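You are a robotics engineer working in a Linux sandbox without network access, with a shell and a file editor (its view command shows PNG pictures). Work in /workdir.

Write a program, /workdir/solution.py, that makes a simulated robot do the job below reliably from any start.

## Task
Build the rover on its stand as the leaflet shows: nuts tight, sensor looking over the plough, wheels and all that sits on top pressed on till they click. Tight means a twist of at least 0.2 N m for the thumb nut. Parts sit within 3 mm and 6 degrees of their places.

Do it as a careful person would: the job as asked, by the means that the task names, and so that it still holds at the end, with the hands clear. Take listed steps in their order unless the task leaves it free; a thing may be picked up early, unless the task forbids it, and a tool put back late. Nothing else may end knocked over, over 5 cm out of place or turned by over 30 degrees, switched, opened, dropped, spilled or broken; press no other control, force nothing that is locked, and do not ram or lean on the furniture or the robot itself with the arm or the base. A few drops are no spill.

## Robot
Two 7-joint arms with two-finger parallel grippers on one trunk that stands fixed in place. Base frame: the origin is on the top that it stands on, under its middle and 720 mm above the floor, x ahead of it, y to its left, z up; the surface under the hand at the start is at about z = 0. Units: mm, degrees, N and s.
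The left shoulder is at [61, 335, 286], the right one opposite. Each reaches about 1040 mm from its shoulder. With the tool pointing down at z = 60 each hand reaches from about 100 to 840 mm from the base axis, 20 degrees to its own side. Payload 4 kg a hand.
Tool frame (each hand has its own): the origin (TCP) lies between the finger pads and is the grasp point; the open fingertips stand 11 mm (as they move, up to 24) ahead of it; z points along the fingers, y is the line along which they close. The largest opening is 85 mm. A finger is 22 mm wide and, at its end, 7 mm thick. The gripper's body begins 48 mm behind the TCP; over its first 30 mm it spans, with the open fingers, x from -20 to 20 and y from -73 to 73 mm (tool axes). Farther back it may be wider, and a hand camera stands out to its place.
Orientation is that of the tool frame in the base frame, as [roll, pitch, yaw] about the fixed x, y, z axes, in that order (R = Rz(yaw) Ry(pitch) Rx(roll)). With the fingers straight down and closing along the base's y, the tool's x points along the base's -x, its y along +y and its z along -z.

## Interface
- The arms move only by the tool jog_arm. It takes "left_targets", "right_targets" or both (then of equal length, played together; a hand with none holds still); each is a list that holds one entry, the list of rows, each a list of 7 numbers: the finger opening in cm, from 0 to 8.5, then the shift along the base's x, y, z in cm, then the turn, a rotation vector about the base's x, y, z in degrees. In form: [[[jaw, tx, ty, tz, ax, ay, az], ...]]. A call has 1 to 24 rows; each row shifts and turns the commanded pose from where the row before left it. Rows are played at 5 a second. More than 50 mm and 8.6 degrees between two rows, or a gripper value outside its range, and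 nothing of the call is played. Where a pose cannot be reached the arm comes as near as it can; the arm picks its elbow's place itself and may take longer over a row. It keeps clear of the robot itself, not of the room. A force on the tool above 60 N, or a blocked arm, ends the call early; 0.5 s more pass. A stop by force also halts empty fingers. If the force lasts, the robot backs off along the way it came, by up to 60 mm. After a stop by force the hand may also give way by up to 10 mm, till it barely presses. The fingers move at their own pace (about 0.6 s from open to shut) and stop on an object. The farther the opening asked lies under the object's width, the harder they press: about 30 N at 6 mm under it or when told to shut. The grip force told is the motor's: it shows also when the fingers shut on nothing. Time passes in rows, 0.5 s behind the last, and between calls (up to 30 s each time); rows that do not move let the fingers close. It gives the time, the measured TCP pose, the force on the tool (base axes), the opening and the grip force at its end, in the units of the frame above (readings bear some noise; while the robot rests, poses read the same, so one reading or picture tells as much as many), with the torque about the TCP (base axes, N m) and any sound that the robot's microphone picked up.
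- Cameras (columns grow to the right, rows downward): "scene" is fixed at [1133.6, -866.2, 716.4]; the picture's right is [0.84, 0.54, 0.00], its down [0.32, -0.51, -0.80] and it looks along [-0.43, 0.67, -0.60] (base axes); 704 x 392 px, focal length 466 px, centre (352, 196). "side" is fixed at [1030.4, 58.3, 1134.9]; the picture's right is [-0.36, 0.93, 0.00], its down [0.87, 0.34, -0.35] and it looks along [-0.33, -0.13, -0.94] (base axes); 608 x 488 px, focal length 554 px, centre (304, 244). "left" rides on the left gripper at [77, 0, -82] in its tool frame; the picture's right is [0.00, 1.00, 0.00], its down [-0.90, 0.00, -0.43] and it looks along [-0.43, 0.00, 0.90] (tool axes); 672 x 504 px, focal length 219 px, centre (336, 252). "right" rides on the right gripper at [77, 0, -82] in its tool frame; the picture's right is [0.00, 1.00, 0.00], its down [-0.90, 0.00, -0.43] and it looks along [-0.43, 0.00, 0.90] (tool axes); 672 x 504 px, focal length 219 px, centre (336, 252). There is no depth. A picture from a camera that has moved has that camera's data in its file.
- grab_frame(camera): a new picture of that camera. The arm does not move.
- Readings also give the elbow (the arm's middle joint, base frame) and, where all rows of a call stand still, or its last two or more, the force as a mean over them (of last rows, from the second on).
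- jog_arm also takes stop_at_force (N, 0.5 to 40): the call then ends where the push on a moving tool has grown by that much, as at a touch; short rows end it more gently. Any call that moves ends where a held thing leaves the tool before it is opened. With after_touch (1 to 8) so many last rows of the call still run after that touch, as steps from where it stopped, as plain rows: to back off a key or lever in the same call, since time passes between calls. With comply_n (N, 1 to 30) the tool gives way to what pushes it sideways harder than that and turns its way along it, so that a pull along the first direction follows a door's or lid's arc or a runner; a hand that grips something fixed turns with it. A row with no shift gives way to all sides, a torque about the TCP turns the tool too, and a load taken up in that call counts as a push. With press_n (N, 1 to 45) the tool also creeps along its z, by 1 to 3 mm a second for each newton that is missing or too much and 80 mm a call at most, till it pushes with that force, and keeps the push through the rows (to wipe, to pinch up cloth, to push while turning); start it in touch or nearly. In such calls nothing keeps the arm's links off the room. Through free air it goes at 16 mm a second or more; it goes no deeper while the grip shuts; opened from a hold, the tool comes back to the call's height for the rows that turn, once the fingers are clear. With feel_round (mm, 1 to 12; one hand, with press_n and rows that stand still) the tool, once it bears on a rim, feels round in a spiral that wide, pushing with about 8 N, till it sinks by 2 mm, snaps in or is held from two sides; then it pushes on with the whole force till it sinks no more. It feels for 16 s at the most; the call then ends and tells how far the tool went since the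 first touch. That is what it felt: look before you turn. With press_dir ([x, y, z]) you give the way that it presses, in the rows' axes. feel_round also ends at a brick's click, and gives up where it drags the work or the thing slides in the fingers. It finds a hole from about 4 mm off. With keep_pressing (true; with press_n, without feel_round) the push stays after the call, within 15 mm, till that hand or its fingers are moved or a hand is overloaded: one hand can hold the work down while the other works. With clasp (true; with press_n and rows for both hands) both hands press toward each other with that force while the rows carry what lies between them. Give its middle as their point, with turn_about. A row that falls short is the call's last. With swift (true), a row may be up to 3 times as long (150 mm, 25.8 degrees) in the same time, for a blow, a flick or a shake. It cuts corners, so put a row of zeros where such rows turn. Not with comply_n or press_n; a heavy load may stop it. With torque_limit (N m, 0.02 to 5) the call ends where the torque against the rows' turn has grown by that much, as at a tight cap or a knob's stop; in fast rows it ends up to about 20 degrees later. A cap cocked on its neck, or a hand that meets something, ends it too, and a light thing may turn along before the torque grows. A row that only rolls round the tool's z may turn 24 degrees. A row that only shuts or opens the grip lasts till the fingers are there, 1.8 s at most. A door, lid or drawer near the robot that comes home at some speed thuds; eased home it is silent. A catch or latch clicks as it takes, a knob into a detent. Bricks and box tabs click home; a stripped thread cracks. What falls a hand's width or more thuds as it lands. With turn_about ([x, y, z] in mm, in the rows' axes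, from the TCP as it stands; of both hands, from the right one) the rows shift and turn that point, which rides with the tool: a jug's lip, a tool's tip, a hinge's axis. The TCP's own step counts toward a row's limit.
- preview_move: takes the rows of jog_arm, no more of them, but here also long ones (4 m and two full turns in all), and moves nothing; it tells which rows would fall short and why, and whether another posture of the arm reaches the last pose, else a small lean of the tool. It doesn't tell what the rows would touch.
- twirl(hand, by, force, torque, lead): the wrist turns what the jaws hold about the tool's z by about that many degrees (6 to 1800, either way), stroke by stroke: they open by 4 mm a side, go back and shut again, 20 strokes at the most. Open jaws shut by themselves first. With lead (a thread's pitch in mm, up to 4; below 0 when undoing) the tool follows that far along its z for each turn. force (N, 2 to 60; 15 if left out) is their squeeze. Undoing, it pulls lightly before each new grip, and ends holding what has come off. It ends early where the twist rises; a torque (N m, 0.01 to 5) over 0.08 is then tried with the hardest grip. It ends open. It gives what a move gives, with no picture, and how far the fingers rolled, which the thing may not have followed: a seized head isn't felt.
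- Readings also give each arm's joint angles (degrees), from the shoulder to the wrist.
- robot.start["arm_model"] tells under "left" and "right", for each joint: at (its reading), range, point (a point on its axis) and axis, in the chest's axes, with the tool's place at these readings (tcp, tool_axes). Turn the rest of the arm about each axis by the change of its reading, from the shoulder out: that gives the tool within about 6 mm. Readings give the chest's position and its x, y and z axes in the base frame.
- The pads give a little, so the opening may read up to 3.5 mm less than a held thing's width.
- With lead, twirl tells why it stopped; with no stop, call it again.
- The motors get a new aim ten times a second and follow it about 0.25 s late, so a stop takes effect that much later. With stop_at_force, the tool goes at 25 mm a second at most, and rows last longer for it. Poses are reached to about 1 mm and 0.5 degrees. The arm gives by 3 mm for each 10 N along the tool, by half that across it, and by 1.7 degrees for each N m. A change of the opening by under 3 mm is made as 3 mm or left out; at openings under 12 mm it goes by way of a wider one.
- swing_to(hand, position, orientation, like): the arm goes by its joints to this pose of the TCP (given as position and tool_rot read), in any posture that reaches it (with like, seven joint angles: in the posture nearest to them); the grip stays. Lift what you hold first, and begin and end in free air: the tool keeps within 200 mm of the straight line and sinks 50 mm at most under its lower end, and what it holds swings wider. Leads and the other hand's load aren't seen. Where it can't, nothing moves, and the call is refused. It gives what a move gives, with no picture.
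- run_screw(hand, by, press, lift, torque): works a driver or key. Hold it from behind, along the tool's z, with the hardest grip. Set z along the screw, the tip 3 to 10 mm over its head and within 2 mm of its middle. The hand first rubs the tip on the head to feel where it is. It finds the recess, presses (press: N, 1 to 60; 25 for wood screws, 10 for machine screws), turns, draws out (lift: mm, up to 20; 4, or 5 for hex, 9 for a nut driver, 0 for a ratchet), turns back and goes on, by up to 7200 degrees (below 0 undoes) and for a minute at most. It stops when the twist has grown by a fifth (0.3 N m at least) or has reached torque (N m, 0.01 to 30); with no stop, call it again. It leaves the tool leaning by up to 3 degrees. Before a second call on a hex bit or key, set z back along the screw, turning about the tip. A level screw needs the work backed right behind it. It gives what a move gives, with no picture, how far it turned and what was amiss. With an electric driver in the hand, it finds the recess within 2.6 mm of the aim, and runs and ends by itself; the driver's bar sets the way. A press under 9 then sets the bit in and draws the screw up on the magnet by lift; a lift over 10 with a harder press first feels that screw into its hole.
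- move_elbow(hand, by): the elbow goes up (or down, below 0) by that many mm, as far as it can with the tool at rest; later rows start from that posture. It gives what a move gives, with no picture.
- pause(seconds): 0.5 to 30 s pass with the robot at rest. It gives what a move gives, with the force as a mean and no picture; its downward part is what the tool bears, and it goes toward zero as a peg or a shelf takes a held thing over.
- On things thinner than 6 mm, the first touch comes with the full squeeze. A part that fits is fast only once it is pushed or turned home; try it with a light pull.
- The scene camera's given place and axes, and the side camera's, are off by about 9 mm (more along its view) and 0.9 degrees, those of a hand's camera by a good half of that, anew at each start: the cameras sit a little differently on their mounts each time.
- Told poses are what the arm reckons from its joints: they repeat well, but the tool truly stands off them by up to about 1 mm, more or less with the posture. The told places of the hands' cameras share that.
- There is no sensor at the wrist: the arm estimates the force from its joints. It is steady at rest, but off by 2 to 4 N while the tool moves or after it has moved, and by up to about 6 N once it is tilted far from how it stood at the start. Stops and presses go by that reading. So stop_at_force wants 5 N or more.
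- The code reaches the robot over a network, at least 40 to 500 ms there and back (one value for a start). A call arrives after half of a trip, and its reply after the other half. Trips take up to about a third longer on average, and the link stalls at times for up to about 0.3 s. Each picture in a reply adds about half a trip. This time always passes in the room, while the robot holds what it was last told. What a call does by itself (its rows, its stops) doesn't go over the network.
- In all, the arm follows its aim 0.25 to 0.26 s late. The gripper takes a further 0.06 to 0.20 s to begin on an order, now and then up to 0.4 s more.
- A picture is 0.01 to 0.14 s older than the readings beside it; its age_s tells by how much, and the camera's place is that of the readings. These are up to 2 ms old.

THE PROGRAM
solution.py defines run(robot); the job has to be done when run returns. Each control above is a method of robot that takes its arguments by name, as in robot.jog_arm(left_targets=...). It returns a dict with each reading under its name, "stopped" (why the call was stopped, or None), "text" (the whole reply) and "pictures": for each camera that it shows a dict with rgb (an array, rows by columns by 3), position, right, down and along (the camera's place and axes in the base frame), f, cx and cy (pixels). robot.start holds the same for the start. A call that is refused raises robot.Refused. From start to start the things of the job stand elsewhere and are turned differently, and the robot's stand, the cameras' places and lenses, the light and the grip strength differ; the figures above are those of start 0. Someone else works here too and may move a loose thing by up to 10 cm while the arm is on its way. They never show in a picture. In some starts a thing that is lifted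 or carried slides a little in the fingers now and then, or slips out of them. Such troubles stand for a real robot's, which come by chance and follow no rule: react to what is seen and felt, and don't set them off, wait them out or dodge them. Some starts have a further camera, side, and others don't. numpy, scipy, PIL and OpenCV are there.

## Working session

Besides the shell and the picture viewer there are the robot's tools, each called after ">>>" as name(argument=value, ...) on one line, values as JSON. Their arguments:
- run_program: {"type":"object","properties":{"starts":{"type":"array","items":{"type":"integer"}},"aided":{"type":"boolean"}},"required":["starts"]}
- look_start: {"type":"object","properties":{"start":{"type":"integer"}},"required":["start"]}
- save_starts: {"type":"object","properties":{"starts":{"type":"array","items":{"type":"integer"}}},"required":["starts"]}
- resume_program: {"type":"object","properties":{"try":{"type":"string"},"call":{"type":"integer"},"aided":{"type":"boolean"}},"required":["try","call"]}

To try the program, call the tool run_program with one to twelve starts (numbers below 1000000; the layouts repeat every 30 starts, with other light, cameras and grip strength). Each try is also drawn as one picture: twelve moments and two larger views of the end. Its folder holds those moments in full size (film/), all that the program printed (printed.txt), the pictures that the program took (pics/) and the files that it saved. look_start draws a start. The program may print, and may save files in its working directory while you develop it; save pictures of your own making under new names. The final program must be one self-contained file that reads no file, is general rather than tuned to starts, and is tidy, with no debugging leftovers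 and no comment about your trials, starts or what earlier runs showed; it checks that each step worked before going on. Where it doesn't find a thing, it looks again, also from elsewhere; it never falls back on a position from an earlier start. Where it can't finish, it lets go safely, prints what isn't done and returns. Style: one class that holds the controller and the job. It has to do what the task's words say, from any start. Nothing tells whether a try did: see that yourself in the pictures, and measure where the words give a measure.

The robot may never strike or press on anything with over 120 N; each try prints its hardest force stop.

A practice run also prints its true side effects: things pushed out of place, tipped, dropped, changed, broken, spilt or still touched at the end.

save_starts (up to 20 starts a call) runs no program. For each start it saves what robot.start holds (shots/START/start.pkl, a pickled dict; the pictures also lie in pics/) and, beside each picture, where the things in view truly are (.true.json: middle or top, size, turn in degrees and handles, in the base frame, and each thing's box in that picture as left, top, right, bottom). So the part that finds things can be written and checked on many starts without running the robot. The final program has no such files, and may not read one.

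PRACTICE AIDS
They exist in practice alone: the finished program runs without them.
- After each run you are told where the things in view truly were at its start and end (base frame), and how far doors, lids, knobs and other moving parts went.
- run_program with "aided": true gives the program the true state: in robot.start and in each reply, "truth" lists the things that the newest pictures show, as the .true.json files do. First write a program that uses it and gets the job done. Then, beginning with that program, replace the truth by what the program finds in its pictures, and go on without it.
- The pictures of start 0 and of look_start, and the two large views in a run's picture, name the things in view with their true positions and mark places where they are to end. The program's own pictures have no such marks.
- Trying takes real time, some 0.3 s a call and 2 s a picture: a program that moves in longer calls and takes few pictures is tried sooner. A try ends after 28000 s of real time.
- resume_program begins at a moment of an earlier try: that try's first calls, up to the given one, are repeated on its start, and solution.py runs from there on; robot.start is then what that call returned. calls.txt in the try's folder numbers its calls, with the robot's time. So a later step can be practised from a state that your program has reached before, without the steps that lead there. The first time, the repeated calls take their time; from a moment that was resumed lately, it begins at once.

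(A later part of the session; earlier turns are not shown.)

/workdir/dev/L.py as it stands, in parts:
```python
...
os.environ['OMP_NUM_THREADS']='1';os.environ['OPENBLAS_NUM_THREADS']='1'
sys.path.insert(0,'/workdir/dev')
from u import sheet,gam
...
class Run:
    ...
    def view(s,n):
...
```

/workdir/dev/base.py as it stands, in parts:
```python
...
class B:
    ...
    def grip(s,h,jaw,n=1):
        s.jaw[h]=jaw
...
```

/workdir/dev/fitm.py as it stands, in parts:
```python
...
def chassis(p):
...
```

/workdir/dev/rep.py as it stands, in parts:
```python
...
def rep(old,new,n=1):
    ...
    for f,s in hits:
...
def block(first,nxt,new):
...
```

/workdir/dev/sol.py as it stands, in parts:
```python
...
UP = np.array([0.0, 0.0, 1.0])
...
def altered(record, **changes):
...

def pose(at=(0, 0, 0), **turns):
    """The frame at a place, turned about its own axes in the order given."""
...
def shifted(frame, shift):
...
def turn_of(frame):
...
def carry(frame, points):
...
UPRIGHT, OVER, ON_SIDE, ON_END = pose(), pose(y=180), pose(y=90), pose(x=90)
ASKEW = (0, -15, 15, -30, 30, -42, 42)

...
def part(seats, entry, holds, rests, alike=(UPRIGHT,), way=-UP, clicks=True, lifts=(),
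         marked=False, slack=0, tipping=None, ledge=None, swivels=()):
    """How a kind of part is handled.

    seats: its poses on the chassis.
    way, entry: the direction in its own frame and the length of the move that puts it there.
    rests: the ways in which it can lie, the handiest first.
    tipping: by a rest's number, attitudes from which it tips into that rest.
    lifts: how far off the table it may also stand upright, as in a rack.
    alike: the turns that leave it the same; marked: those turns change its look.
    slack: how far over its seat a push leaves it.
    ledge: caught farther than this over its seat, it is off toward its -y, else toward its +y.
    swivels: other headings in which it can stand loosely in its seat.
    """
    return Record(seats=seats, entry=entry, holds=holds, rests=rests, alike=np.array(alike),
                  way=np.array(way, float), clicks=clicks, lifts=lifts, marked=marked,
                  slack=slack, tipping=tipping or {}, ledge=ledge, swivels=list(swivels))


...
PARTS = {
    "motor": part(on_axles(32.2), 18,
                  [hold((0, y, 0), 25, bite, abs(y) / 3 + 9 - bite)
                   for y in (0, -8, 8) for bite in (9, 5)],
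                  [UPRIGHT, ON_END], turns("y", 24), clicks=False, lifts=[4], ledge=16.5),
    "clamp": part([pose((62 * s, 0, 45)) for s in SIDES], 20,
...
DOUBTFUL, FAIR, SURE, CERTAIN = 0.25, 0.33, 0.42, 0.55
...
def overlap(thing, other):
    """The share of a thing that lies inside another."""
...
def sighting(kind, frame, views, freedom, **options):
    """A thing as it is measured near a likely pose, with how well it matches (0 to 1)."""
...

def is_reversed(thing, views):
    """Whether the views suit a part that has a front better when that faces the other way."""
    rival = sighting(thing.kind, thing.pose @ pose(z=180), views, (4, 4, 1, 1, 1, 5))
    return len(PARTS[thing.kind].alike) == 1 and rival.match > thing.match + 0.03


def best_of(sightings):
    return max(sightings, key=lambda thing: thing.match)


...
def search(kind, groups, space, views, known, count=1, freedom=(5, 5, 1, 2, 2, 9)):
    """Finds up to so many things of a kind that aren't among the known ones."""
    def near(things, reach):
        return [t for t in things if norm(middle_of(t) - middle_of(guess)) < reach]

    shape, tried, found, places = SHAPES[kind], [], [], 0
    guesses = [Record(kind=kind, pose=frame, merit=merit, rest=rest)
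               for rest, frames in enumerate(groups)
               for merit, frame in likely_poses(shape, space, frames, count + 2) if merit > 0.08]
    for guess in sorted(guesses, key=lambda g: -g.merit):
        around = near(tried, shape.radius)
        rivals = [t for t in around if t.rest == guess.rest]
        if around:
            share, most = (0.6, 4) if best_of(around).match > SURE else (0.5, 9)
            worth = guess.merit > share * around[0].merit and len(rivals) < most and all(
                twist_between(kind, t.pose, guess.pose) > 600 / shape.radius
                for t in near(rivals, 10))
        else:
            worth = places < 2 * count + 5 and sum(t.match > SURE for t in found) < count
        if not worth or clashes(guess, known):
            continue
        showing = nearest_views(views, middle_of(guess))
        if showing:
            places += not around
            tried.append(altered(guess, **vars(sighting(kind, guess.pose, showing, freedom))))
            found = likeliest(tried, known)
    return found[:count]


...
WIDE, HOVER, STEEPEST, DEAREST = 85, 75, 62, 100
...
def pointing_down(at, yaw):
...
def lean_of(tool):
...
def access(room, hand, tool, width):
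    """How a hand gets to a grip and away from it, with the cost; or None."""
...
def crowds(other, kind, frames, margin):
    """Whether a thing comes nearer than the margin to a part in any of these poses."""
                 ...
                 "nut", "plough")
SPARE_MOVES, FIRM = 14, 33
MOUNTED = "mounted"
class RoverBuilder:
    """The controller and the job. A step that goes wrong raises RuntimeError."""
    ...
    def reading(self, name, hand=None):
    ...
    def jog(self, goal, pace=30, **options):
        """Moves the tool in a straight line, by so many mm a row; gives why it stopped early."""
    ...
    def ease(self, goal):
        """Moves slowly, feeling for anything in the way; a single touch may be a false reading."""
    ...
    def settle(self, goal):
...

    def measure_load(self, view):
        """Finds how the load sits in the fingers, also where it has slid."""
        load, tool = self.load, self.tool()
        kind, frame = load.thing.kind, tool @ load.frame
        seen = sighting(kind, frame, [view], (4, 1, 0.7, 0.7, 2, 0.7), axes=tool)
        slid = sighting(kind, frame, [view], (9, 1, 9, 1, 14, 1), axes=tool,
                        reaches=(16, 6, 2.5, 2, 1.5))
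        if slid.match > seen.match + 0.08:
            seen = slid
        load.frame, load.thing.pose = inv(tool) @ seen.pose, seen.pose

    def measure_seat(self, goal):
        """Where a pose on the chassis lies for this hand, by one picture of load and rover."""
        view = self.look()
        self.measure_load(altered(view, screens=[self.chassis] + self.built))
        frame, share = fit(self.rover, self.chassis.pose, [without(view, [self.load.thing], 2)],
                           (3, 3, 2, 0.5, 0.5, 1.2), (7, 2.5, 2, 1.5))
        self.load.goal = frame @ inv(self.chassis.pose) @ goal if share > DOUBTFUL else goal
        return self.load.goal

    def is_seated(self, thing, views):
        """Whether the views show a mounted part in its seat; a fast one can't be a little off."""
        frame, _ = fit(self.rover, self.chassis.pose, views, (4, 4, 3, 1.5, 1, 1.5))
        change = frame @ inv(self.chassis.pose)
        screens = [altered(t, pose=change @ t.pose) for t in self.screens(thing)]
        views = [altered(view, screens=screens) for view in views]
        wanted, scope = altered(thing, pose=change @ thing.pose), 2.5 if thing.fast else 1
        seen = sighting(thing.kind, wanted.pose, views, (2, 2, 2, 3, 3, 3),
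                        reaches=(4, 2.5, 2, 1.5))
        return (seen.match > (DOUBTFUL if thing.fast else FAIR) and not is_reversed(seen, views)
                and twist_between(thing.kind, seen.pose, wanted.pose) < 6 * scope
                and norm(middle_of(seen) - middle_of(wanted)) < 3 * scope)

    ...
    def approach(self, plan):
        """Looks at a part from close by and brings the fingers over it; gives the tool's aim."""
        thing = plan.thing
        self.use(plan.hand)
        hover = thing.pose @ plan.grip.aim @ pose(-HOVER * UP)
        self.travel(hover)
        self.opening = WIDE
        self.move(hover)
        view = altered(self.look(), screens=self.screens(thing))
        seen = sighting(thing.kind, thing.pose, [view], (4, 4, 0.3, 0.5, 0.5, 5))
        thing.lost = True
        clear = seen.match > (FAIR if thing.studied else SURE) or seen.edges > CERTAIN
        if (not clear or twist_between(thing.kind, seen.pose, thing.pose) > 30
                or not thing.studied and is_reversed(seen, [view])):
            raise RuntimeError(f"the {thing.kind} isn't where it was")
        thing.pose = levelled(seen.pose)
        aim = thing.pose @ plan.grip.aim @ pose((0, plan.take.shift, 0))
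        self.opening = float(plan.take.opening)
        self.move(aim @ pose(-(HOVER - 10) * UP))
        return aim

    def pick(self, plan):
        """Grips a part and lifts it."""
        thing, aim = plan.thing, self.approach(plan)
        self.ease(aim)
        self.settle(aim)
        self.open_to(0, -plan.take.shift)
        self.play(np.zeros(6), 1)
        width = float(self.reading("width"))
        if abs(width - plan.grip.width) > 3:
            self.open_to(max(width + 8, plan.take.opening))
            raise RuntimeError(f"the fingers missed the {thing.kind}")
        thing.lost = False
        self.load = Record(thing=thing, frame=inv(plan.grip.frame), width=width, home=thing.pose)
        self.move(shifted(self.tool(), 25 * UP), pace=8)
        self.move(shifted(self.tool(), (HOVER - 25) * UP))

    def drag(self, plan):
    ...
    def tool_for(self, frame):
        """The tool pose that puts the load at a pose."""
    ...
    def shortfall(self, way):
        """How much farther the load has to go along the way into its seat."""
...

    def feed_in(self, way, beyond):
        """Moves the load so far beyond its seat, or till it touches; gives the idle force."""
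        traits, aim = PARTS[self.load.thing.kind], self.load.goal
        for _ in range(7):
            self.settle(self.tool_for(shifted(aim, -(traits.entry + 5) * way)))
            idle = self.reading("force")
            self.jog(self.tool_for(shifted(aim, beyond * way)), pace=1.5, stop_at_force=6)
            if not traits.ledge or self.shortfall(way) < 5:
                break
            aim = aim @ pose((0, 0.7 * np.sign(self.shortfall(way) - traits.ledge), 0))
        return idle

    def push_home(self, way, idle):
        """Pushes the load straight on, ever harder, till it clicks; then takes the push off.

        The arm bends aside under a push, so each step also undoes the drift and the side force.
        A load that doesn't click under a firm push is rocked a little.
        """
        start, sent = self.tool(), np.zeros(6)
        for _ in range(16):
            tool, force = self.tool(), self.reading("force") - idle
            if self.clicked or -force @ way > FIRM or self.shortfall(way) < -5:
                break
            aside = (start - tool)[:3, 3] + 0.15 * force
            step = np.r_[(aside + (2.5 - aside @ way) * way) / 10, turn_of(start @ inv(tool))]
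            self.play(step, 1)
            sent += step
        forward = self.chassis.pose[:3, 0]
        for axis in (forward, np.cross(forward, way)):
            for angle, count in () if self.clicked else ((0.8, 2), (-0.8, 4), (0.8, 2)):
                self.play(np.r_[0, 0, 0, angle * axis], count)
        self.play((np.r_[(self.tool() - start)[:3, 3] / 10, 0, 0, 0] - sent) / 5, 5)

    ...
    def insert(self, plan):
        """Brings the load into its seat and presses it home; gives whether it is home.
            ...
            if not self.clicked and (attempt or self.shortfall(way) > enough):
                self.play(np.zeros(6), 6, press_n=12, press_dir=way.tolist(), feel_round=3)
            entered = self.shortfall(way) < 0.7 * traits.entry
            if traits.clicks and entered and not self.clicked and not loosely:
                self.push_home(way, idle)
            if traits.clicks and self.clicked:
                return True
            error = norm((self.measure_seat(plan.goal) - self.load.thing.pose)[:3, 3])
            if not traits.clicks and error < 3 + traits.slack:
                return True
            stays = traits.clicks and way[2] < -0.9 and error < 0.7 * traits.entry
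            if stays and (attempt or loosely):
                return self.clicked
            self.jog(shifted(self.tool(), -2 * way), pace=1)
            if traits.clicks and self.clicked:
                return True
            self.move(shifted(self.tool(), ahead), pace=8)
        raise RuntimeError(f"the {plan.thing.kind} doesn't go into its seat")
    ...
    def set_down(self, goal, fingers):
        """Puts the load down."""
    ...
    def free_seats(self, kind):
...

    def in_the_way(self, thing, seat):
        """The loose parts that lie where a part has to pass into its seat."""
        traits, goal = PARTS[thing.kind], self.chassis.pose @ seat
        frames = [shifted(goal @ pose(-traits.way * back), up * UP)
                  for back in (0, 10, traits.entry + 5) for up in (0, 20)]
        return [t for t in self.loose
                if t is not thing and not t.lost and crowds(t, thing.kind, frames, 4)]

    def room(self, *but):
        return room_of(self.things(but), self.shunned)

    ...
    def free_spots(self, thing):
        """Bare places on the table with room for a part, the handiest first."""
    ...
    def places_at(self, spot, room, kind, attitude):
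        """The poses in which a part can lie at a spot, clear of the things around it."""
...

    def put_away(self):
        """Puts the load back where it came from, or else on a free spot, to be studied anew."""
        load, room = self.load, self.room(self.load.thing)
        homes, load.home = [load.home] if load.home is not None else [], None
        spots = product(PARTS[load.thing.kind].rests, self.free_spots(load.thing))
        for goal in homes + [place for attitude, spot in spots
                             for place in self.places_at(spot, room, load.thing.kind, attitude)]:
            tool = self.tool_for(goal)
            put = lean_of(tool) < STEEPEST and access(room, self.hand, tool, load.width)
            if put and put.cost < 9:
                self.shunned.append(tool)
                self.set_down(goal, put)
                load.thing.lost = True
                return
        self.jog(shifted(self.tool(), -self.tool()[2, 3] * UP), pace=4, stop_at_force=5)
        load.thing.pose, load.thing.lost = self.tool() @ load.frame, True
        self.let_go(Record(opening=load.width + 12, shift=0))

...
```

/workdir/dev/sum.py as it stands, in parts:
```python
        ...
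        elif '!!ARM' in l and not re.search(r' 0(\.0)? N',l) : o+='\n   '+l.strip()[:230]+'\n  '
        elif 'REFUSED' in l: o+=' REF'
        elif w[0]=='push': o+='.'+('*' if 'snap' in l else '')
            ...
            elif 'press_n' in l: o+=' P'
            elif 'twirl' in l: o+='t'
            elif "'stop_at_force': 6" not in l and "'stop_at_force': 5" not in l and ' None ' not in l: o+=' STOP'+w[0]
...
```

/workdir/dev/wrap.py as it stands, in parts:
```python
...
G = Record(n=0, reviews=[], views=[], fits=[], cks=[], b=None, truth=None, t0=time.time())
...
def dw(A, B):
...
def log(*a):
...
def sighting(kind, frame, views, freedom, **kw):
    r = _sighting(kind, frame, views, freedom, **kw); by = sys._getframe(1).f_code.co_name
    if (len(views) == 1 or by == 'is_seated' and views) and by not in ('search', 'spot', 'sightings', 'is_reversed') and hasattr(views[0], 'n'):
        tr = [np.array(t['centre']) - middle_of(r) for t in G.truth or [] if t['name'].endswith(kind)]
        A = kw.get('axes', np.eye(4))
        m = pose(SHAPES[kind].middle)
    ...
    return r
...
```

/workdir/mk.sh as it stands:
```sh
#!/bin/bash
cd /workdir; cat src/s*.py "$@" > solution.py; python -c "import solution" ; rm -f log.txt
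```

```bash
cd /workdir; cp -r src tmp/src_run20; cat dev/rep.py; cat > tmp/ed14.py <<'E'
import sys; sys.path.insert(0,'/workdir/dev')
from rep import *
# snug motor
rep("tipping=None, ledge=None, swivels=()","tipping=None, snug=False, swivels=()")
rep("    ledge: caught farther than this over its seat, it is off toward its -y, else toward its +y.\n","    snug: along its y the seat fits it more closely than the cameras can tell.\n")
rep("ledge=ledge,","snug=snug,")
rep("ledge=16.5","snug=True")
block("    def feed_in(","    def push_home(",'''    def feed_in(self, way, beyond):
        """Moves the load so far beyond its seat, or till it touches; gives the idle force.

        A snug part that catches on the rim is tried again, ever farther to either side.
        """
        traits = PARTS[self.load.thing.kind]
        for aside in sorted(range(-5, 6), key=abs) if traits.snug else [0]:
            aim = self.load.goal @ pose((0, 0.7 * aside, 0))
            self.settle(self.tool_for(shifted(aim, -(traits.entry + 5) * way)))
            idle = self.reading("force")
            self.jog(self.tool_for(shifted(aim, beyond * way)), pace=1.5, stop_at_force=6)
            if self.shortfall(way) < 5:
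                break
        return idle

''')
rep("""            if not traits.clicks and error < 3 + traits.slack:
""","""            if not traits.clicks and self.shortfall(way) < 2.5:
""")
block("    def measure_load(","    def measure_seat(",'''    def measure_load(self, view):
        """Finds how the load sits in the fingers, also where it has slid or swung round."""
        load, tool = self.load, self.tool()
        kind, frame = load.thing.kind, tool @ load.frame
        seen = sighting(kind, frame, [view], (4, 1, 0.7, 0.7, 2, 0.7), axes=tool)
        slid = sighting(kind, frame, [view], (9, 1, 9, 1, 14, 1), axes=tool,
                        reaches=(16, 6, 2.5, 2, 1.5))
        swung = best_of(sighting(kind, tool @ pose(y=angle) @ load.frame, [view],
                                 (4, 1, 4, 1, 8, 1), axes=tool) for angle in (-30, -15, 15, 30))
        seen = best_of([seen, altered(slid, match=slid.match - 0.08),
                        altered(swung, match=swung.match - 0.2)])
        load.frame, load.thing.pose = inv(tool) @ seen.pose, seen.pose

''')
block("    def put_away(","        self.jog(shifted(self.tool(), -self.tool()[2, 3] * UP)",'''    def put_away(self):
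        """Puts the load back where it came from, or else on a free spot, to be studied anew."""
        load, room, kind = self.load, self.room(self.load.thing), self.load.thing.kind
        places, load.homes = load.homes, []
        as_held = pointing_down(UP, 0) @ load.frame
        for attitude, spot in product(PARTS[kind].rests + [as_held], self.free_spots(load.thing)):
            places += self.places_at(spot, room, kind, attitude)
        for place, lift in product(places, (0, 6)):
            tool = min(self.tool_for(shifted(place, lift * UP) @ PARTS[kind].alike), key=lean_of)
            put = lean_of(tool) < STEEPEST and access(room, self.hand, tool, load.width)
            if put and put.cost < 9:
                self.shunned.append(tool)
                self.set_down(tool @ load.frame, put)
                load.thing.lost = True
                return
''')
rep("""        thing.lost = False
        self.load = Record(thing=thing, frame=inv(plan.grip.frame), width=width, home=thing.pose)
""","""        thing.lost = False
        self.load = Record(thing=thing, frame=inv(plan.grip.frame), width=width, homes=[])
        self.clear_rack(thing)
        self.load.homes.append(thing.pose)
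""")
rep("    def pick(self, plan):\n",'''    def clear_rack(self, held):
        """Slides a wheel rack aside by its gripped wheel if wheels would scrape over it."""
        near = [t for t in self.fixtures + self.loose
                if "wheel" in t.kind and norm((t.pose - held.pose)[:2, 3]) < 105]
        own = [t for t in near if t.kind == f"{held.kind} rack" and overlap(held, t)]
        if any(crowds(rack, held.kind, self.passage(held.kind, seat), 2)
               for rack, seat in product(own, self.free_seats(held.kind))):
            across = carry(inv(self.chassis.pose), held.pose[:3, 3])[1]
            shift = self.chassis.pose[:3, 1] * np.sign(across) * max(0, BERTH - abs(across))
            self.ease(shifted(self.tool(), shift + UP))
            for thing in near:
                thing.pose = shifted(thing.pose, shift)

    def pick(self, plan):
''')
rep("SPARE_MOVES, FIRM = 14, 33","SPARE_MOVES, FIRM, BERTH = 14, 33, 127")
block("    def in_the_way(","    def room(",'''    def passage(self, kind, seat):
        """Poses through which a part comes into a seat."""
        traits, goal = PARTS[kind], self.chassis.pose @ seat
        return [shifted(goal @ pose(-traits.way * back), up * UP)
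                for back in (0, 10, traits.entry + 5) for up in (0, 20)]

    def in_the_way(self, thing, seat):
        """The loose parts that lie where a part has to pass into its seat."""
        frames = self.passage(thing.kind, seat)
        return [t for t in self.loose
                if t is not thing and not t.lost and crowds(t, thing.kind, frames, 4)]

''')
block("def is_reversed(","def best_of(",'''def reverse_of(thing, views, margin=0.03):
    """A part that looks much the same the other way round, sighted so if that suits it better."""
    if thing.kind in REVERSES and thing.match > DOUBTFUL:
        rival = sighting(thing.kind, thing.pose @ REVERSES[thing.kind], views, (4, 4, 1, 1, 1, 5))
        if rival.match > thing.match + margin:
            return rival
    return None


''')
rep("""            tried.append(altered(guess, **vars(sighting(kind, guess.pose, showing, freedom))))
""","""            seen = sighting(kind, guess.pose, showing, freedom)
            if seen.match > FAIR:
                seen = best_of([seen, sighting(kind, seen.pose, showing, np.divide(freedom, 2))])
            tried.append(altered(guess, **vars(reverse_of(seen, showing, 0) or seen)))
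""")
rep("not is_reversed(seen, views)","not reverse_of(seen, views)")
rep("and is_reversed(seen, [view])","and reverse_of(seen, [view])")
rep("ASKEW = (0, -15","""REVERSES = {"plough": pose((0, 0, 34.4), x=180), "sensor": pose(z=180), "mast": pose(z=180)}
ASKEW = (0, -15""")
E
python tmp/ed14.py; grep -n 'ledge\|is_reversed\|\.home\b' src/*; cat dev/t28.py; cat dev/t21.py
```

```text
import glob
def rep(old,new,n=1):
    hits=[(f,open(f).read()) for f in sorted(glob.glob('/workdir/src/s*.py'))]
    c=sum(s.count(old) for f,s in hits)
    if c==0 or (n and c!=n): print('!!!! MATCHES',c,old[:90]); return
    for f,s in hits:
        if old in s: open(f,'w').write(s.replace(old,new))
def block(first,nxt,new):
    for f in sorted(glob.glob('/workdir/src/s*.py')):
        s=open(f).read()
        if first in s:
            a=s.index(first); b=s.index(nxt,a+1) if nxt else len(s); open(f,'w').write(s[:a]+new+s[b:]); return
    print('!!!! NO BLOCK',first)
from L import *
from multiprocessing import Pool
# redo take_stock offline on recorded surveys
def one(d):
    R=Run(d.split('/')[-1]); n=R.cks[0][0]; old=R.builder(n); V=[R.view(k) for k in R.V if k<=n]
    b=RoverBuilder(Record(start=dict(pictures={}))); b.use=lambda h:None; t0=time.time()
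    b.survey=lambda m,r:{h:[v for v in V if v.hand==h] for h in HANDS}
    fc=sol.find_chassis; sol.find_chassis=lambda v:fc(v) if v else None
    b.take_stock(); sol.find_chassis=fc; o=f'{d[-12:]} v{len(V)} {time.time()-t0:.0f}s'
    for k in PARTS:
        if b.missing(k): o+=f' MISSING {k}'
    for t in b.loose:
        m=[u for u in old.loose if u.kind==t.kind and norm(middle_of(u)-middle_of(t))<2.5 and twist_between(t.kind,u.pose,t.pose)<8]; tl=tilts_from_rests(t.kind,t.pose)
        if not m or t.match<.47 or t.kind in('sensor','plough'): o+=f" {'' if m else '*'}{t.kind[:3]} {t.match:.2f} r{np.argmin(tl)}+{min(tl):.0f} z{t.pose[2,3]:.1f}"
    print(o,flush=True); return d[-12:],{k:v for k,v in vars(b).items() if k in('chassis','fixtures','loose','mounts')}
pickle.dump(Pool(2).map(one,sorted(glob.glob('/workdir/runs/'+sys.argv[1])),1),open('/workdir/tmp/stock.pkl','wb'))
from L import *
from multiprocessing import Pool
def one(name):
    R=Run(name); out=[]
    for i,r in enumerate(R.reviews):
        if not r['trusted'] or ONLY and (name[-2:],i) not in ONLY: continue
        b,views,r=rv(R,i); kinds=[k for k in PARTS if b.missing(k)]; old=list(b.loose); t0=time.time()
        b.review(views,r['middle'],r['reach'],r['trusted']); o=f'{name[-2:]}/{i} {time.time()-t0:.0f}s'; bad=False
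        T=list({(t['name'],tuple(t['centre'])):t for v in views for t in v.truth or []}.values())
        for k in kinds:
            def d(L):
                s=''
                for t in L:
                    if t.kind!=k: continue
                    e=[norm(np.array(x['centre'])-middle_of(t)) for x in T if x['name'].endswith(k)]; tl=tilts_from_rests(k,t.pose)
                    s+=f"{t.match:.2f}{'?' if t.lost else ''}r{np.argmin(tl)}+{min(tl):.0f}"+(f"e{min(e):.0f}" if e else str(middle_of(t).round().astype(int)).replace(' ',','))+' '
                return s
            A=[t for t in r['after'] if t.kind==k]; B=[t for t in b.loose if t.kind==k and all(t is not u for u in old)]
            same=len(A)==len(B) and all(norm(middle_of(x)-middle_of(y))<4 and twist_between(k,x.pose,y.pose)<10 and x.lost==y.lost for x,y in zip(A,B))
            if not same and not all(t.lost for t in A+B) or ONLY: bad=True; o+=f' {k}: {d(A)}-> {d(B)}'
        if bad: print(o,flush=True)
ONLY=[(a.split('/')[0],int(a.split('/')[1])) for a in sys.argv[1:]]
if __name__=='__main__': Pool(2).map(one,[f'018_start{i}' for i in range(16,23)]+['017_start13'],1)
```

```bash
cd /workdir/dev; time python t28.py '0[12][089]_start*' 2>&1 | tail -25
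```

```text
    result = (True, func(*args, **kwds))
                    ~~~~^^^^^^^^^^^^^^^
    return list(map(*args))
  File "/workdir/dev/t28.py", line 5, in one
    R=Run(d.split('/')[-1]); n=R.cks[0][0]; old=R.builder(n); V=[R.view(k) for k in R.V if k<=n]
  File "/workdir/dev/L.py", line 32, in __init__
    s.d=glob.glob(f'/workdir/runs/{name}')[0]; vars(s).update(pickle.load(open(s.d+'/log.pkl','rb'))); s.V={v['n']:v for v in s.views}
                                                                          ~~~~^^^^^^^^^^^^^^^^^^^^^
FileNotFoundError: [Errno 2] No such file or directory: '/workdir/runs/010_start27/log.pkl'
"""

The above exception was the direct cause of the following exception:

Traceback (most recent call last):
  File "/workdir/dev/t28.py", line 16, in <module>
    pickle.dump(Pool(2).map(one,sorted(glob.glob('/workdir/runs/'+sys.argv[1])),1),open('/workdir/tmp/stock.pkl','wb'))
                ~~~~~~~~~~~^^^^^^^^^^^^^^^^^^^^^^^^^^^^^^^^^^^^^^^^^^^^^^^^^^^^^^^
FileNotFoundError: [Errno 2] No such file or directory: '/workdir/runs/010_start27/log.pkl'
real	6m7.400s
user	11m48.575s
sys	0m1.655s
```

```bash
cd /workdir/dev; time python t28.py '020_start*' 2>&1 | tail -8; cd ..; sed -i "s/'is_reversed'/'reverse_of', '<genexpr>'/" dev/wrap.py; cat >> dev/wrap.py <<'E'
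_ml = RoverBuilder.measure_load
def measure_load(self, view):
    old = self.load.frame; _ml(self, view)
    if norm(turn_of(self.load.frame @ inv(old))) > 6: log(f'   SWUNG #{view.n}', dw(old, self.load.frame))
RoverBuilder.measure_load = measure_load
_cr = RoverBuilder.clear_rack
def clear_rack(self, held):
    old = held.pose; _cr(self, held)
    if held.pose is not old: log(f'   RACK #{G.n}', dw(old, held.pose))
RoverBuilder.clear_rack = clear_rack
E
python - <<'E'
s=open('/workdir/dev/sum.py').read()
s=s.replace("        elif 'REFUSED' in l","        elif w[0] in('SWUNG','RACK'): o+=' '+l.strip()\n        elif 'REFUSED' in l")
s=s.replace("            elif 'twirl' in l","            elif \"'stop_at_force': 6\" in l and 'mot' in o.split('|')[-1]: o+=','\n            elif 'twirl' in l")
open('/workdir/dev/sum.py','w').write(s)
E
./mk.sh dev/wrap.py
```

```text
/020_start33 v11 31s sen 0.62 r0+57 z-0.9 plo 0.72 r0+34 z4.3
/020_start32 v11 40s whe 0.45 r0+0 z32.3 sen 0.40 r0+57 z-1.3 mot 0.46 r0+0 z15.8 plo 0.61 r0+34 z2.2
/020_start34 v11 36s sen 0.46 r0+57 z-0.6 mot 0.42 r0+0 z16.6 mot 0.41 r0+0 z16.4 mot 0.39 r0+0 z16.0 mot 0.37 r0+0 z16.2 plo 0.60 r0+34 z3.3
/020_start35 v11 40s sen 0.54 r0+57 z-1.5 *plo 0.66 r0+3 z5.1
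/020_start36 v12 32s sen 0.49 r0+57 z-1.0 mot 0.45 r0+0 z15.6 mot 0.44 r0+0 z15.6 plo 0.77 r0+34 z4.0
/020_start37 v11 34s cla 0.41 r0+0 z-0.9 sen 0.53 r0+57 z-0.8 mot 0.42 r0+0 z16.3 mot 0.39 r0+0 z15.2 plo 0.54 r0+34 z-0.2
/020_start38 v11 37s sen 0.56 r0+57 z-0.7 mot 0.47 r0+0 z16.8 plo 0.68 r0+41 z2.7
real	2m18.253s
user	4m7.458s
sys	0m0.803s
```

>>> run_program(starts=[66,40,49,50,55,54,39])

```text
start 66: the program ran to its end; ended at 1435 s after 631 calls; force stops 0; side effects: none; picture: runs/021_start66/film.png
truly, at the start (base frame, mm): drive motor middle [741.0, -565.0, 16.0], turned -111.0 degrees; drive motor middle [685.0, -544.0, 16.0], turned -111.0 degrees; motor clamp middle [473.0, -416.0, 9.0], turned 178.0 degrees; drive motor middle [806.0, 8.0, 16.0], turned -86.0 degrees; drive motor middle [746.0, 3.0, 16.0], turned -86.0 degrees; motor clamp middle [721.0, 170.0, 9.0], turned -169.0 degrees; rover battery middle [448.0, -680.0, 13.0], turned 112.0 degrees; thumb nut middle [381.0, -514.0, 8.0], turned -159.0 degrees; thumb nut middle [623.0, 204.0, 8.0], turned -96.0 degrees; rover wheel middle [747.0, -351.0, 33.0], turned 90.0 degrees; rover wheel middle [691.0, -124.0, 33.0], turned 80.0 degrees; rover wheel middle [653.0, -351.0, 33.0], turned 90.0 degrees; rover wheel middle [598.0, -108.0, 33.0], turned 80.0 degrees; deck middle [510.0, -553.0, 8.0], turned 24.0 degrees; controller middle [490.0, -121.0, 12.0], turned 94.0 degrees; plough middle [445.0, 40.0, 21.0], turned 82.0 degrees
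truly, at the end (base frame, mm): drive motor middle [529.0, -291.0, 42.0], turned 1.0 degrees; drive motor middle [652.0, -292.0, 42.0], turned 70.0 degrees; motor clamp middle [528.0, -250.0, 54.0], turned -90.0 degrees; drive motor middle [652.0, -208.0, 42.0], turned -180.0 degrees; drive motor middle [528.0, -209.0, 42.0], turned 99.0 degrees; motor clamp middle [652.0, -250.0, 54.0], turned 91.0 degrees; rover battery middle [590.0, -251.0, 43.0], turned 90.0 degrees; thumb nut middle [528.0, -250.0, 70.0], turned -156.0 degrees; thumb nut middle [652.0, -250.0, 70.0], turned 177.0 degrees; rover wheel middle [529.0, -324.0, 42.0], turned 1.0 degrees; rover wheel middle [529.0, -176.0, 42.0], turned 179.0 degrees; rover wheel middle [652.0, -324.0, 42.0], turned 1.0 degrees; rover wheel middle [652.0, -176.0, 42.0], turned -1.0 degrees; deck middle [590.0, -250.0, 74.0], turned 90.0 degrees; controller middle [590.0, -250.0, 84.0], turned 90.0 degrees; plough middle [700.0, -250.0, 37.0], turned 90.0 degrees
The rover is built.
built 18 t 1434.7 real 1341 cpu 84 MB 392

start 40: the program ran to its end; ended at 1547 s after 660 calls; force stops 0; side effects: none; picture: runs/021_start40/film.png
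truly, at the start (base frame, mm): drive motor middle [729.0, -441.0, 16.0], turned -82.0 degrees; drive motor middle [670.0, -449.0, 16.0], turned -82.0 degrees; motor clamp middle [558.0, -407.0, 9.0], turned -56.0 degrees; drive motor middle [735.0, 125.0, 16.0], turned -75.0 degrees; drive motor middle [677.0, 110.0, 16.0], turned -75.0 degrees; motor clamp middle [895.0, -141.0, 9.0], turned -95.0 degrees; rover battery middle [816.0, -270.0, 13.0], turned -72.0 degrees; thumb nut middle [486.0, -378.0, 8.0], turned -64.0 degrees; thumb nut middle [464.0, -219.0, 8.0], turned -162.0 degrees; rover wheel middle [657.0, -280.0, 33.0], turned 78.0 degrees; rover wheel middle [690.0, 0.0, 33.0], turned 91.0 degrees; rover wheel middle [565.0, -260.0, 33.0], turned 78.0 degrees; rover wheel middle [596.0, -1.0, 33.0], turned 91.0 degrees; deck middle [445.0, -485.0, 8.0], turned 123.0 degrees; controller middle [814.0, 164.0, 12.0], turned -87.0 degrees; plough middle [467.0, 99.0, 17.0], turned -85.0 degrees
truly, at the end (base frame, mm): drive motor middle [703.0, -191.0, 42.0], turned 18.0 degrees; drive motor middle [580.0, -192.0, 42.0], turned 155.0 degrees; motor clamp middle [579.0, -151.0, 54.0], turned -89.0 degrees; drive motor middle [703.0, -108.0, 42.0], turned -180.0 degrees; drive motor middle [579.0, -109.0, 42.0], turned 54.0 degrees; motor clamp middle [703.0, -150.0, 54.0], turned -90.0 degrees; rover battery middle [641.0, -150.0, 43.0], turned -89.0 degrees; thumb nut middle [579.0, -150.0, 70.0], turned -84.0 degrees; thumb nut middle [703.0, -150.0, 70.0], turned 114.0 degrees; rover wheel middle [703.0, -224.0, 42.0], turned -180.0 degrees; rover wheel middle [703.0, -75.0, 42.0], turned -180.0 degrees; rover wheel middle [580.0, -225.0,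 42.0], turned -180.0 degrees; rover wheel middle [579.0, -76.0, 42.0], turned 0.0 degrees; deck middle [641.0, -150.0, 74.0], turned 90.0 degrees; controller middle [641.0, -150.0, 84.0], turned -90.0 degrees; plough middle [751.0, -150.0, 37.0], turned 90.0 degrees
Trying again: the nut slipped out of the fingers.
The rover is built.
built 18 t 1547.0 real 1397 cpu 88 MB 392

start 49: the program ran to its end; ended at 1525 s after 678 calls; force stops 0; side effects: none; picture: runs/021_start49/film.png
truly, at the start (base frame, mm): drive motor middle [599.0, -398.0, 16.0], turned -97.0 degrees; drive motor middle [539.0, -391.0, 16.0], turned -97.0 degrees; motor clamp middle [785.0, -312.0, 9.0], turned 50.0 degrees; drive motor middle [650.0, 91.0, 16.0], turned -89.0 degrees; drive motor middle [590.0, 90.0, 16.0], turned -89.0 degrees; motor clamp middle [801.0, 294.0, 9.0], turned -9.0 degrees; rover battery middle [686.0, -533.0, 13.0], turned 148.0 degrees; thumb nut middle [741.0, -218.0, 8.0], turned -175.0 degrees; thumb nut middle [513.0, 42.0, 8.0], turned -118.0 degrees; rover wheel middle [573.0, -267.0, 33.0], turned 109.0 degrees; rover wheel middle [652.0, -31.0, 33.0], turned 100.0 degrees; rover wheel middle [484.0, -298.0, 33.0], turned 109.0 degrees; rover wheel middle [559.0, -47.0, 33.0], turned 100.0 degrees; deck middle [400.0, -449.0, 8.0], turned 12.0 degrees; controller middle [777.0, -3.0, 12.0], turned 129.0 degrees; plough middle [526.0, 234.0, 13.0], turned -104.0 degrees
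truly, at the end (base frame, mm): drive motor middle [653.0, -191.0, 42.0], turned 27.0 degrees; drive motor middle [529.0, -191.0, 42.0], turned 13.0 degrees; motor clamp middle [653.0, -149.0, 54.0], turned 90.0 degrees; drive motor middle [653.0, -108.0, 42.0], turned 180.0 degrees; drive motor middle [529.0, -108.0, 42.0], turned 169.0 degrees; motor clamp middle [529.0, -149.0, 54.0], turned -90.0 degrees; rover battery middle [591.0, -150.0, 43.0], turned 90.0 degrees; thumb nut middle [654.0, -149.0, 70.0], turned 160.0 degrees; thumb nut middle [530.0, -149.0, 70.0], turned -174.0 degrees; rover wheel middle [653.0, -224.0, 42.0], turned -1.0 degrees; rover wheel middle [653.0, -75.0, 42.0], turned 0.0 degrees; rover wheel middle [529.0, -224.0, 42.0], turned 180.0 degrees; rover wheel middle [529.0, -75.0, 42.0], turned 0.0 degrees; deck middle [592.0, -149.0, 74.0], turned 90.0 degrees; controller middle [592.0, -149.0, 84.0], turned 90.0 degrees; plough middle [702.0, -149.0, 37.0], turned 91.0 degrees
Trying again: the nut isn't where it was.
Trying again: the battery slipped out of the fingers.
Trying again: the plough isn't where it was.
The rover is built.
built 18 t 1524.8 real 1412 cpu 105 MB 552

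start 50: the program ran to its end; ended at 1588 s after 683 calls; force stops 0; side effects: none; picture: runs/021_start50/film.png
truly, at the start (base frame, mm): drive motor middle [749.0, -477.0, 16.0], turned -110.0 degrees; drive motor middle [693.0, -457.0, 16.0], turned -110.0 degrees; motor clamp middle [623.0, -644.0, 9.0], turned 54.0 degrees; drive motor middle [600.0, 77.0, 16.0], turned -65.0 degrees; drive motor middle [545.0, 52.0, 16.0], turned -65.0 degrees; motor clamp middle [449.0, -141.0, 9.0], turned -89.0 degrees; rover battery middle [768.0, -621.0, 13.0], turned 53.0 degrees; thumb nut middle [837.0, -365.0, 8.0], turned 162.0 degrees; thumb nut middle [833.0, -207.0, 8.0], turned 5.0 degrees; rover wheel middle [684.0, -344.0, 33.0], turned 94.0 degrees; rover wheel middle [674.0, -94.0, 33.0], turned 90.0 degrees; rover wheel middle [590.0, -350.0, 33.0], turned 94.0 degrees; rover wheel middle [580.0, -94.0, 33.0], turned 90.0 degrees; deck middle [527.0, -489.0, 8.0], turned 105.0 degrees; controller middle [721.0, 143.0, 12.0], turned 91.0 degrees; plough middle [443.0, 96.0, 21.0], turned 87.0 degrees
truly, at the end (base frame, mm): drive motor middle [530.0, -241.0, 42.0], turned 0.0 degrees; drive motor middle [654.0, -241.0, 42.0], turned 147.0 degrees; motor clamp middle [653.0, -200.0, 54.0], turned 91.0 degrees; drive motor middle [530.0, -158.0, 42.0], turned 47.0 degrees; drive motor middle [654.0, -158.0, 42.0], turned 29.0 degrees; motor clamp middle [530.0, -200.0, 54.0], turned -90.0 degrees; rover battery middle [592.0, -200.0, 43.0], turned -90.0 degrees; thumb nut middle [529.0, -200.0, 70.0], turned -168.0 degrees; thumb nut middle [653.0, -200.0, 70.0], turned -142.0 degrees; rover wheel middle [654.0, -274.0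, 42.0], turned -1.0 degrees; rover wheel middle [653.0, -125.0, 42.0], turned -180.0 degrees; rover wheel middle [530.0, -274.0, 42.0], turned 0.0 degrees; rover wheel middle [530.0, -125.0, 42.0], turned 0.0 degrees; deck middle [591.0, -200.0, 74.0], turned 90.0 degrees; controller middle [591.0, -200.0, 84.0], turned 90.0 degrees; plough middle [701.0, -200.0, 37.0], turned 90.0 degrees
Trying again: the fingers missed the nut.
Trying again: the battery sits badly in the fingers.
The rover is built.
built 18 t 1588.4 real 1385 cpu 92 MB 535

start 55: the program ran to its end; ended at 1396 s after 634 calls; force stops 0; side effects: none; picture: runs/021_start55/film.png
truly, at the start (base frame, mm): drive motor middle [726.0, -415.0, 16.0], turned -82.0 degrees; drive motor middle [667.0, -424.0, 16.0], turned -82.0 degrees; motor clamp middle [828.0, -156.0, 9.0], turned 62.0 degrees; drive motor middle [633.0, 115.0, 16.0], turned -78.0 degrees; drive motor middle [574.0, 102.0, 16.0], turned -78.0 degrees; motor clamp middle [765.0, -30.0, 9.0], turned -115.0 degrees; rover battery middle [755.0, -566.0, 13.0], turned 54.0 degrees; thumb nut middle [846.0, -418.0, 8.0], turned -157.0 degrees; thumb nut middle [511.0, -327.0, 8.0], turned -26.0 degrees; rover wheel middle [645.0, -258.0, 33.0], turned 95.0 degrees; rover wheel middle [670.0, 5.0, 33.0], turned 91.0 degrees; rover wheel middle [551.0, -266.0, 33.0], turned 95.0 degrees; rover wheel middle [576.0, 3.0, 33.0], turned 91.0 degrees; deck middle [485.0, -451.0, 8.0], turned 109.0 degrees; controller middle [758.0, 115.0, 12.0], turned -79.0 degrees; plough middle [453.0, 71.0, 20.0], turned 59.0 degrees
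truly, at the end (base frame, mm): drive motor middle [529.0, -192.0, 42.0], turned 152.0 degrees; drive motor middle [653.0, -192.0, 42.0], turned 156.0 degrees; motor clamp middle [653.0, -151.0, 54.0], turned 90.0 degrees; drive motor middle [530.0, -108.0, 42.0], turned 30.0 degrees; drive motor middle [654.0, -110.0, 42.0], turned 23.0 degrees; motor clamp middle [530.0, -150.0, 54.0], turned -90.0 degrees; rover battery middle [592.0, -150.0, 43.0], turned 90.0 degrees; thumb nut middle [653.0, -151.0, 70.0], turned -123.0 degrees; thumb nut middle [529.0, -150.0, 70.0], turned -23.0 degrees; rover wheel middle [653.0, -225.0, 42.0], turned -1.0 degrees; rover wheel middle [530.0, -76.0, 42.0], turned 0.0 degrees; rover wheel middle [529.0, -224.0, 42.0], turned -1.0 degrees; rover wheel middle [654.0, -77.0, 42.0], turned 0.0 degrees; deck middle [591.0, -150.0, 74.0], turned 90.0 degrees; controller middle [591.0, -150.0, 84.0], turned -90.0 degrees; plough middle [701.0, -151.0, 37.0], turned 90.0 degrees
The rover is built.
built 18 t 1396.3 real 1312 cpu 76 MB 420

start 54: the program ran to its end; ended at 1782 s after 715 calls; force stops 0; side effects: none; picture: runs/021_start54/film.png
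truly, at the start (base frame, mm): drive motor middle [681.0, -116.0, 16.0], turned -117.0 degrees; drive motor middle [628.0, -88.0, 16.0], turned -117.0 degrees; motor clamp middle [813.0, -95.0, 9.0], turned 38.0 degrees; drive motor middle [609.0, 451.0, 16.0], turned -99.0 degrees; drive motor middle [550.0, 461.0, 16.0], turned -99.0 degrees; motor clamp middle [390.0, 530.0, 9.0], turned 118.0 degrees; rover battery middle [508.0, -142.0, 13.0], turned -154.0 degrees; thumb nut middle [682.0, -191.0, 8.0], turned 8.0 degrees; thumb nut middle [554.0, 357.0, 8.0], turned -135.0 degrees; rover wheel middle [695.0, 49.0, 33.0], turned 84.0 degrees; rover wheel middle [744.0, 374.0, 33.0], turned 91.0 degrees; rover wheel middle [601.0, 58.0, 33.0], turned 84.0 degrees; rover wheel middle [650.0, 373.0, 33.0], turned 91.0 degrees; deck middle [385.0, -109.0, 8.0], turned -113.0 degrees; controller middle [788.0, 623.0, 12.0], turned -26.0 degrees; plough middle [508.0, 688.0, 17.0], turned -27.0 degrees
truly, at the end (base frame, mm): drive motor middle [654.0, 159.0, 42.0], turned 0.0 degrees; drive motor middle [530.0, 159.0, 42.0], turned 123.0 degrees; motor clamp middle [653.0, 201.0, 54.0], turned 90.0 degrees; drive motor middle [529.0, 241.0, 42.0], turned 111.0 degrees; drive motor middle [653.0, 242.0, 42.0], turned 61.0 degrees; motor clamp middle [530.0, 200.0, 54.0], turned 91.0 degrees; rover battery middle [592.0, 200.0, 43.0], turned -90.0 degrees; thumb nut middle [653.0, 201.0, 70.0], turned 41.0 degrees; thumb nut middle [529.0, 200.0, 70.0], turned 163.0 degrees; rover wheel middle [530.0, 126.0, 42.0], turned 0.0 degrees; rover wheel middle [529.0, 274.0, 42.0], turned -180.0 degrees; rover wheel middle [654.0, 126.0, 42.0], turned 0.0 degrees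; rover wheel middle [653.0, 275.0, 42.0], turned -179.0 degrees; deck middle [591.0, 200.0, 74.0], turned -90.0 degrees; controller middle [591.0, 200.0, 84.0], turned -89.0 degrees; plough middle [701.0, 201.0, 37.0], turned 91.0 degrees
The rover is built.
built 18 t 1782.1 real 1620 cpu 95 MB 414

start 39: the program ran to its end; ended at 1623 s after 681 calls; force stops 0; side effects: none; picture: runs/021_start39/film.png
truly, at the start (base frame, mm): drive motor middle [816.0, -379.0, 16.0], turned -101.0 degrees; drive motor middle [757.0, -368.0, 16.0], turned -101.0 degrees; motor clamp middle [437.0, -258.0, 9.0], turned 84.0 degrees; drive motor middle [733.0, 42.0, 16.0], turned -90.0 degrees; drive motor middle [673.0, 42.0, 16.0], turned -90.0 degrees; motor clamp middle [794.0, 175.0, 9.0], turned 72.0 degrees; rover battery middle [609.0, -610.0, 13.0], turned 163.0 degrees; thumb nut middle [327.0, -525.0, 8.0], turned -79.0 degrees; thumb nut middle [457.0, -96.0, 8.0], turned -144.0 degrees; rover wheel middle [675.0, -424.0, 33.0], turned 70.0 degrees; rover wheel middle [722.0, -39.0, 33.0], turned 95.0 degrees; rover wheel middle [587.0, -392.0, 33.0], turned 70.0 degrees; rover wheel middle [629.0, -47.0, 33.0], turned 95.0 degrees; deck middle [458.0, -394.0, 8.0], turned 168.0 degrees; controller middle [815.0, 51.0, 12.0], turned -86.0 degrees; plough middle [495.0, 33.0, 14.0], turned -94.0 degrees
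truly, at the end (base frame, mm): drive motor middle [653.0, -242.0, 42.0], turned -1.0 degrees; drive motor middle [528.0, -240.0, 42.0], turned 0.0 degrees; motor clamp middle [529.0, -199.0, 54.0], turned 90.0 degrees; drive motor middle [654.0, -159.0, 42.0], turned 179.0 degrees; drive motor middle [529.0, -158.0, 42.0], turned 50.0 degrees; motor clamp middle [653.0, -200.0, 54.0], turned -91.0 degrees; rover battery middle [591.0, -200.0, 43.0], turned -91.0 degrees; thumb nut middle [653.0, -200.0, 70.0], turned -76.0 degrees; thumb nut middle [529.0, -199.0, 70.0], turned 160.0 degrees; rover wheel middle [528.0, -273.0, 42.0], turned -1.0 degrees; rover wheel middle [654.0, -126.0, 42.0], turned 179.0 degrees; rover wheel middle [653.0, -275.0, 42.0], turned -1.0 degrees; rover wheel middle [529.0, -125.0, 42.0], turned 180.0 degrees; deck middle [591.0, -200.0, 74.0], turned -91.0 degrees; controller middle [591.0, -200.0, 84.0], turned -90.0 degrees; plough middle [701.0, -201.0, 37.0], turned 90.0 degrees
The rover is built.
built 18 t 1622.7 real 1532 cpu 124 MB 420
```

```bash
cd /workdir; python dev/sum.py 21
```

```text
== 021_start39 | 24mot,,,,,,,,,,, f | 93mot, | 121mot | 148mot 19/12,, | 179cla | 205cla 33/33 | 233nuttttt | 265nuttttt | 299whe.......*. | 333whe......*. | 367whe f......*. | 402sen>D P | 410whe.......*. | 444bat f | 472dec.....*. | 504con 24/24 slid#520 f..........*. | 543plo 36/12 f* {R0 v4 sensor 0.52 [664 -77 10] r0+14} | 578sen>T slid#594 | 599sen 40/17 f.......*. | 636mas f.....*.
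  681 The rover is built.
  681 built 18 t 1622.7 real 1532 cpu 124 MB 420
== 021_start40 | 24mot, | 51mot slid#66 | 78mot slid#94, | 110mot 30/0,, | 142cla slid#160 | 169cla 40/40 | 196nut STOP#206
  206 nut slipped. {R0 v4 nut 0.75 [ 535 -315 8] r0+0} | 216nut slid#230tttt | 250nuttttt | 285whe.......*. | 319whe RACK #330 [0.0 -16.2 -0.0|0.0 -0.0 -0.0] slid#335.......*. | 354whe......*. | 388whe......*. | 422bat 24/24 slid#446 | 450dec....*. | 480con 24/24 slid#496.........*. | 517plo REF.....*. | 559sen>T 24/33 | 580sen 47/10 f......*. | 617mas f.....*.
  659 The rover is built.
  659 built 18 t 1547.0 real 1397 cpu 88 MB 392
== 021_start49 | 24mot, | 51mot | 79mot | 106mot,, | 137cla | 164cla | 191nuttttt | 225nut>T 12/49
  228 nut isn't where it was. {R0 v4 nut 0.76 [ 740 -217 7] r0+0} | 238nuttttt | 273whe........*. | 306whe RACK #317 [0.0 6.2 0.0|0.0 0.0 0.0]......*. | 340whe RACK #352 [0.0 23.3 0.0|0.0 -0.0 0.0].....*. | 373whe.......*. | 408bat STOP#419
  419 battery slipped. STOP#420 {R1 v4 battery 0.63 [ 687 -532 14] r0+0} | 430bat | 457dec......*. | 489con f............*. | 530plo>T 31/36 | 550plo 36/12
  556 plough isn't where it was. {R2 v4 plough 0.72 [420 330 13] r0+5} | 567plo 31/12 slid#583 f....*. | 600sen slid#618 f.....*. | 633mas low#652 f.....*.
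  678 The rover is built.
  678 built 18 t 1524.8 real 1412 cpu 105 MB 552
== 021_start50 | 24mot, | 55mot | 80mot, | 107mot | 132cla | 156cla | 183nut>T 24/24
  194 fingers missed the nut. {R0 v4 nut 0.72 [ 770 -360 7] r0+0} | 205nut>T | 223nuttttt | 258nut>T 24/24 | 278nuttttt | 314whe.......*. | 348whe RACK #359 [0.0 21.3 0.0|-0.0 0.0 0.0].......*. | 383whe......*. | 417whe......*. | 451bat 24/24 slid#466
  466 battery sits badly in the fingers. slid#469 {R1 v4 battery 0.62 [741 20 14] r0+0} | 485bat | 512dec.....*. | 544con.......*. | 579plo....*. | 611sen f.....*. | 645mas f*
  683 The rover is built.
  683 built 18 t 1588.4 real 1385 cpu 92 MB 535
== 021_start54 | 24mot, | 50mot | 78mot | 106mot | 133cla | 160cla 24/24 | 188nut low#204 low#207tttt | 224nut>T | 245nut low#265 ftttt | 283whe........*. | 318whe.......*. | 352whe.......*. | 387whe......*. | 421bat | 445dec....*. | 475con 24/24 slid#489.....*. | 506plo REF f..*. | 547sen>T 12/35 slid#562 {R0 v4 sensor 0.62 [ 419 -219 9] r0+1} | 579sen>T | 599sen 47/10 REF f.....*. | 643mas slid#661 f.............. f......*.
  713 The rover is built.
  713 built 18 t 1782.1 real 1620 cpu 95 MB 414
== 021_start55 | 24mot | 50mot | 78mot, | 105mot, | 132cla | 159cla>T 24/24 | 179cla | 207nut slid#222 ftttt | 243nut>T 24/24 | 263nut low#282 ftttt | 300whe RACK #311 [0.0 -20.3 0.0|0.0 0.0 -0.0].......*. | 335whe.......*. | 369whe.....*. | 401whe......*. | 435bat 24/24 | 463dec......*. | 494con.......*. | 529plo......*. | 561sen f..*. | 591mas f....*.
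  634 The rover is built.
  634 built 18 t 1396.3 real 1312 cpu 76 MB 420
== 021_start66 | 26mot | 53mot, | 80mot 19/12 | 108mot 30/0, | 136cla | 159cla 24/24 | 186nut ftttt | 221nut>T | 242nuttttt | 279whe RACK #290 [0.0 -24.8 -0.0|-0.0 -0.0 0.0].......*. | 314whe........*. | 349whe.......*. | 383con>T | 404whe......*. | 439bat f | 465dec.....*. | 496con.....*. | 528plo....*. | 559sen f.....*. | 593mas f.*.
  631 The rover is built.
  631 built 18 t 1434.7 real 1341 cpu 84 MB 392
```

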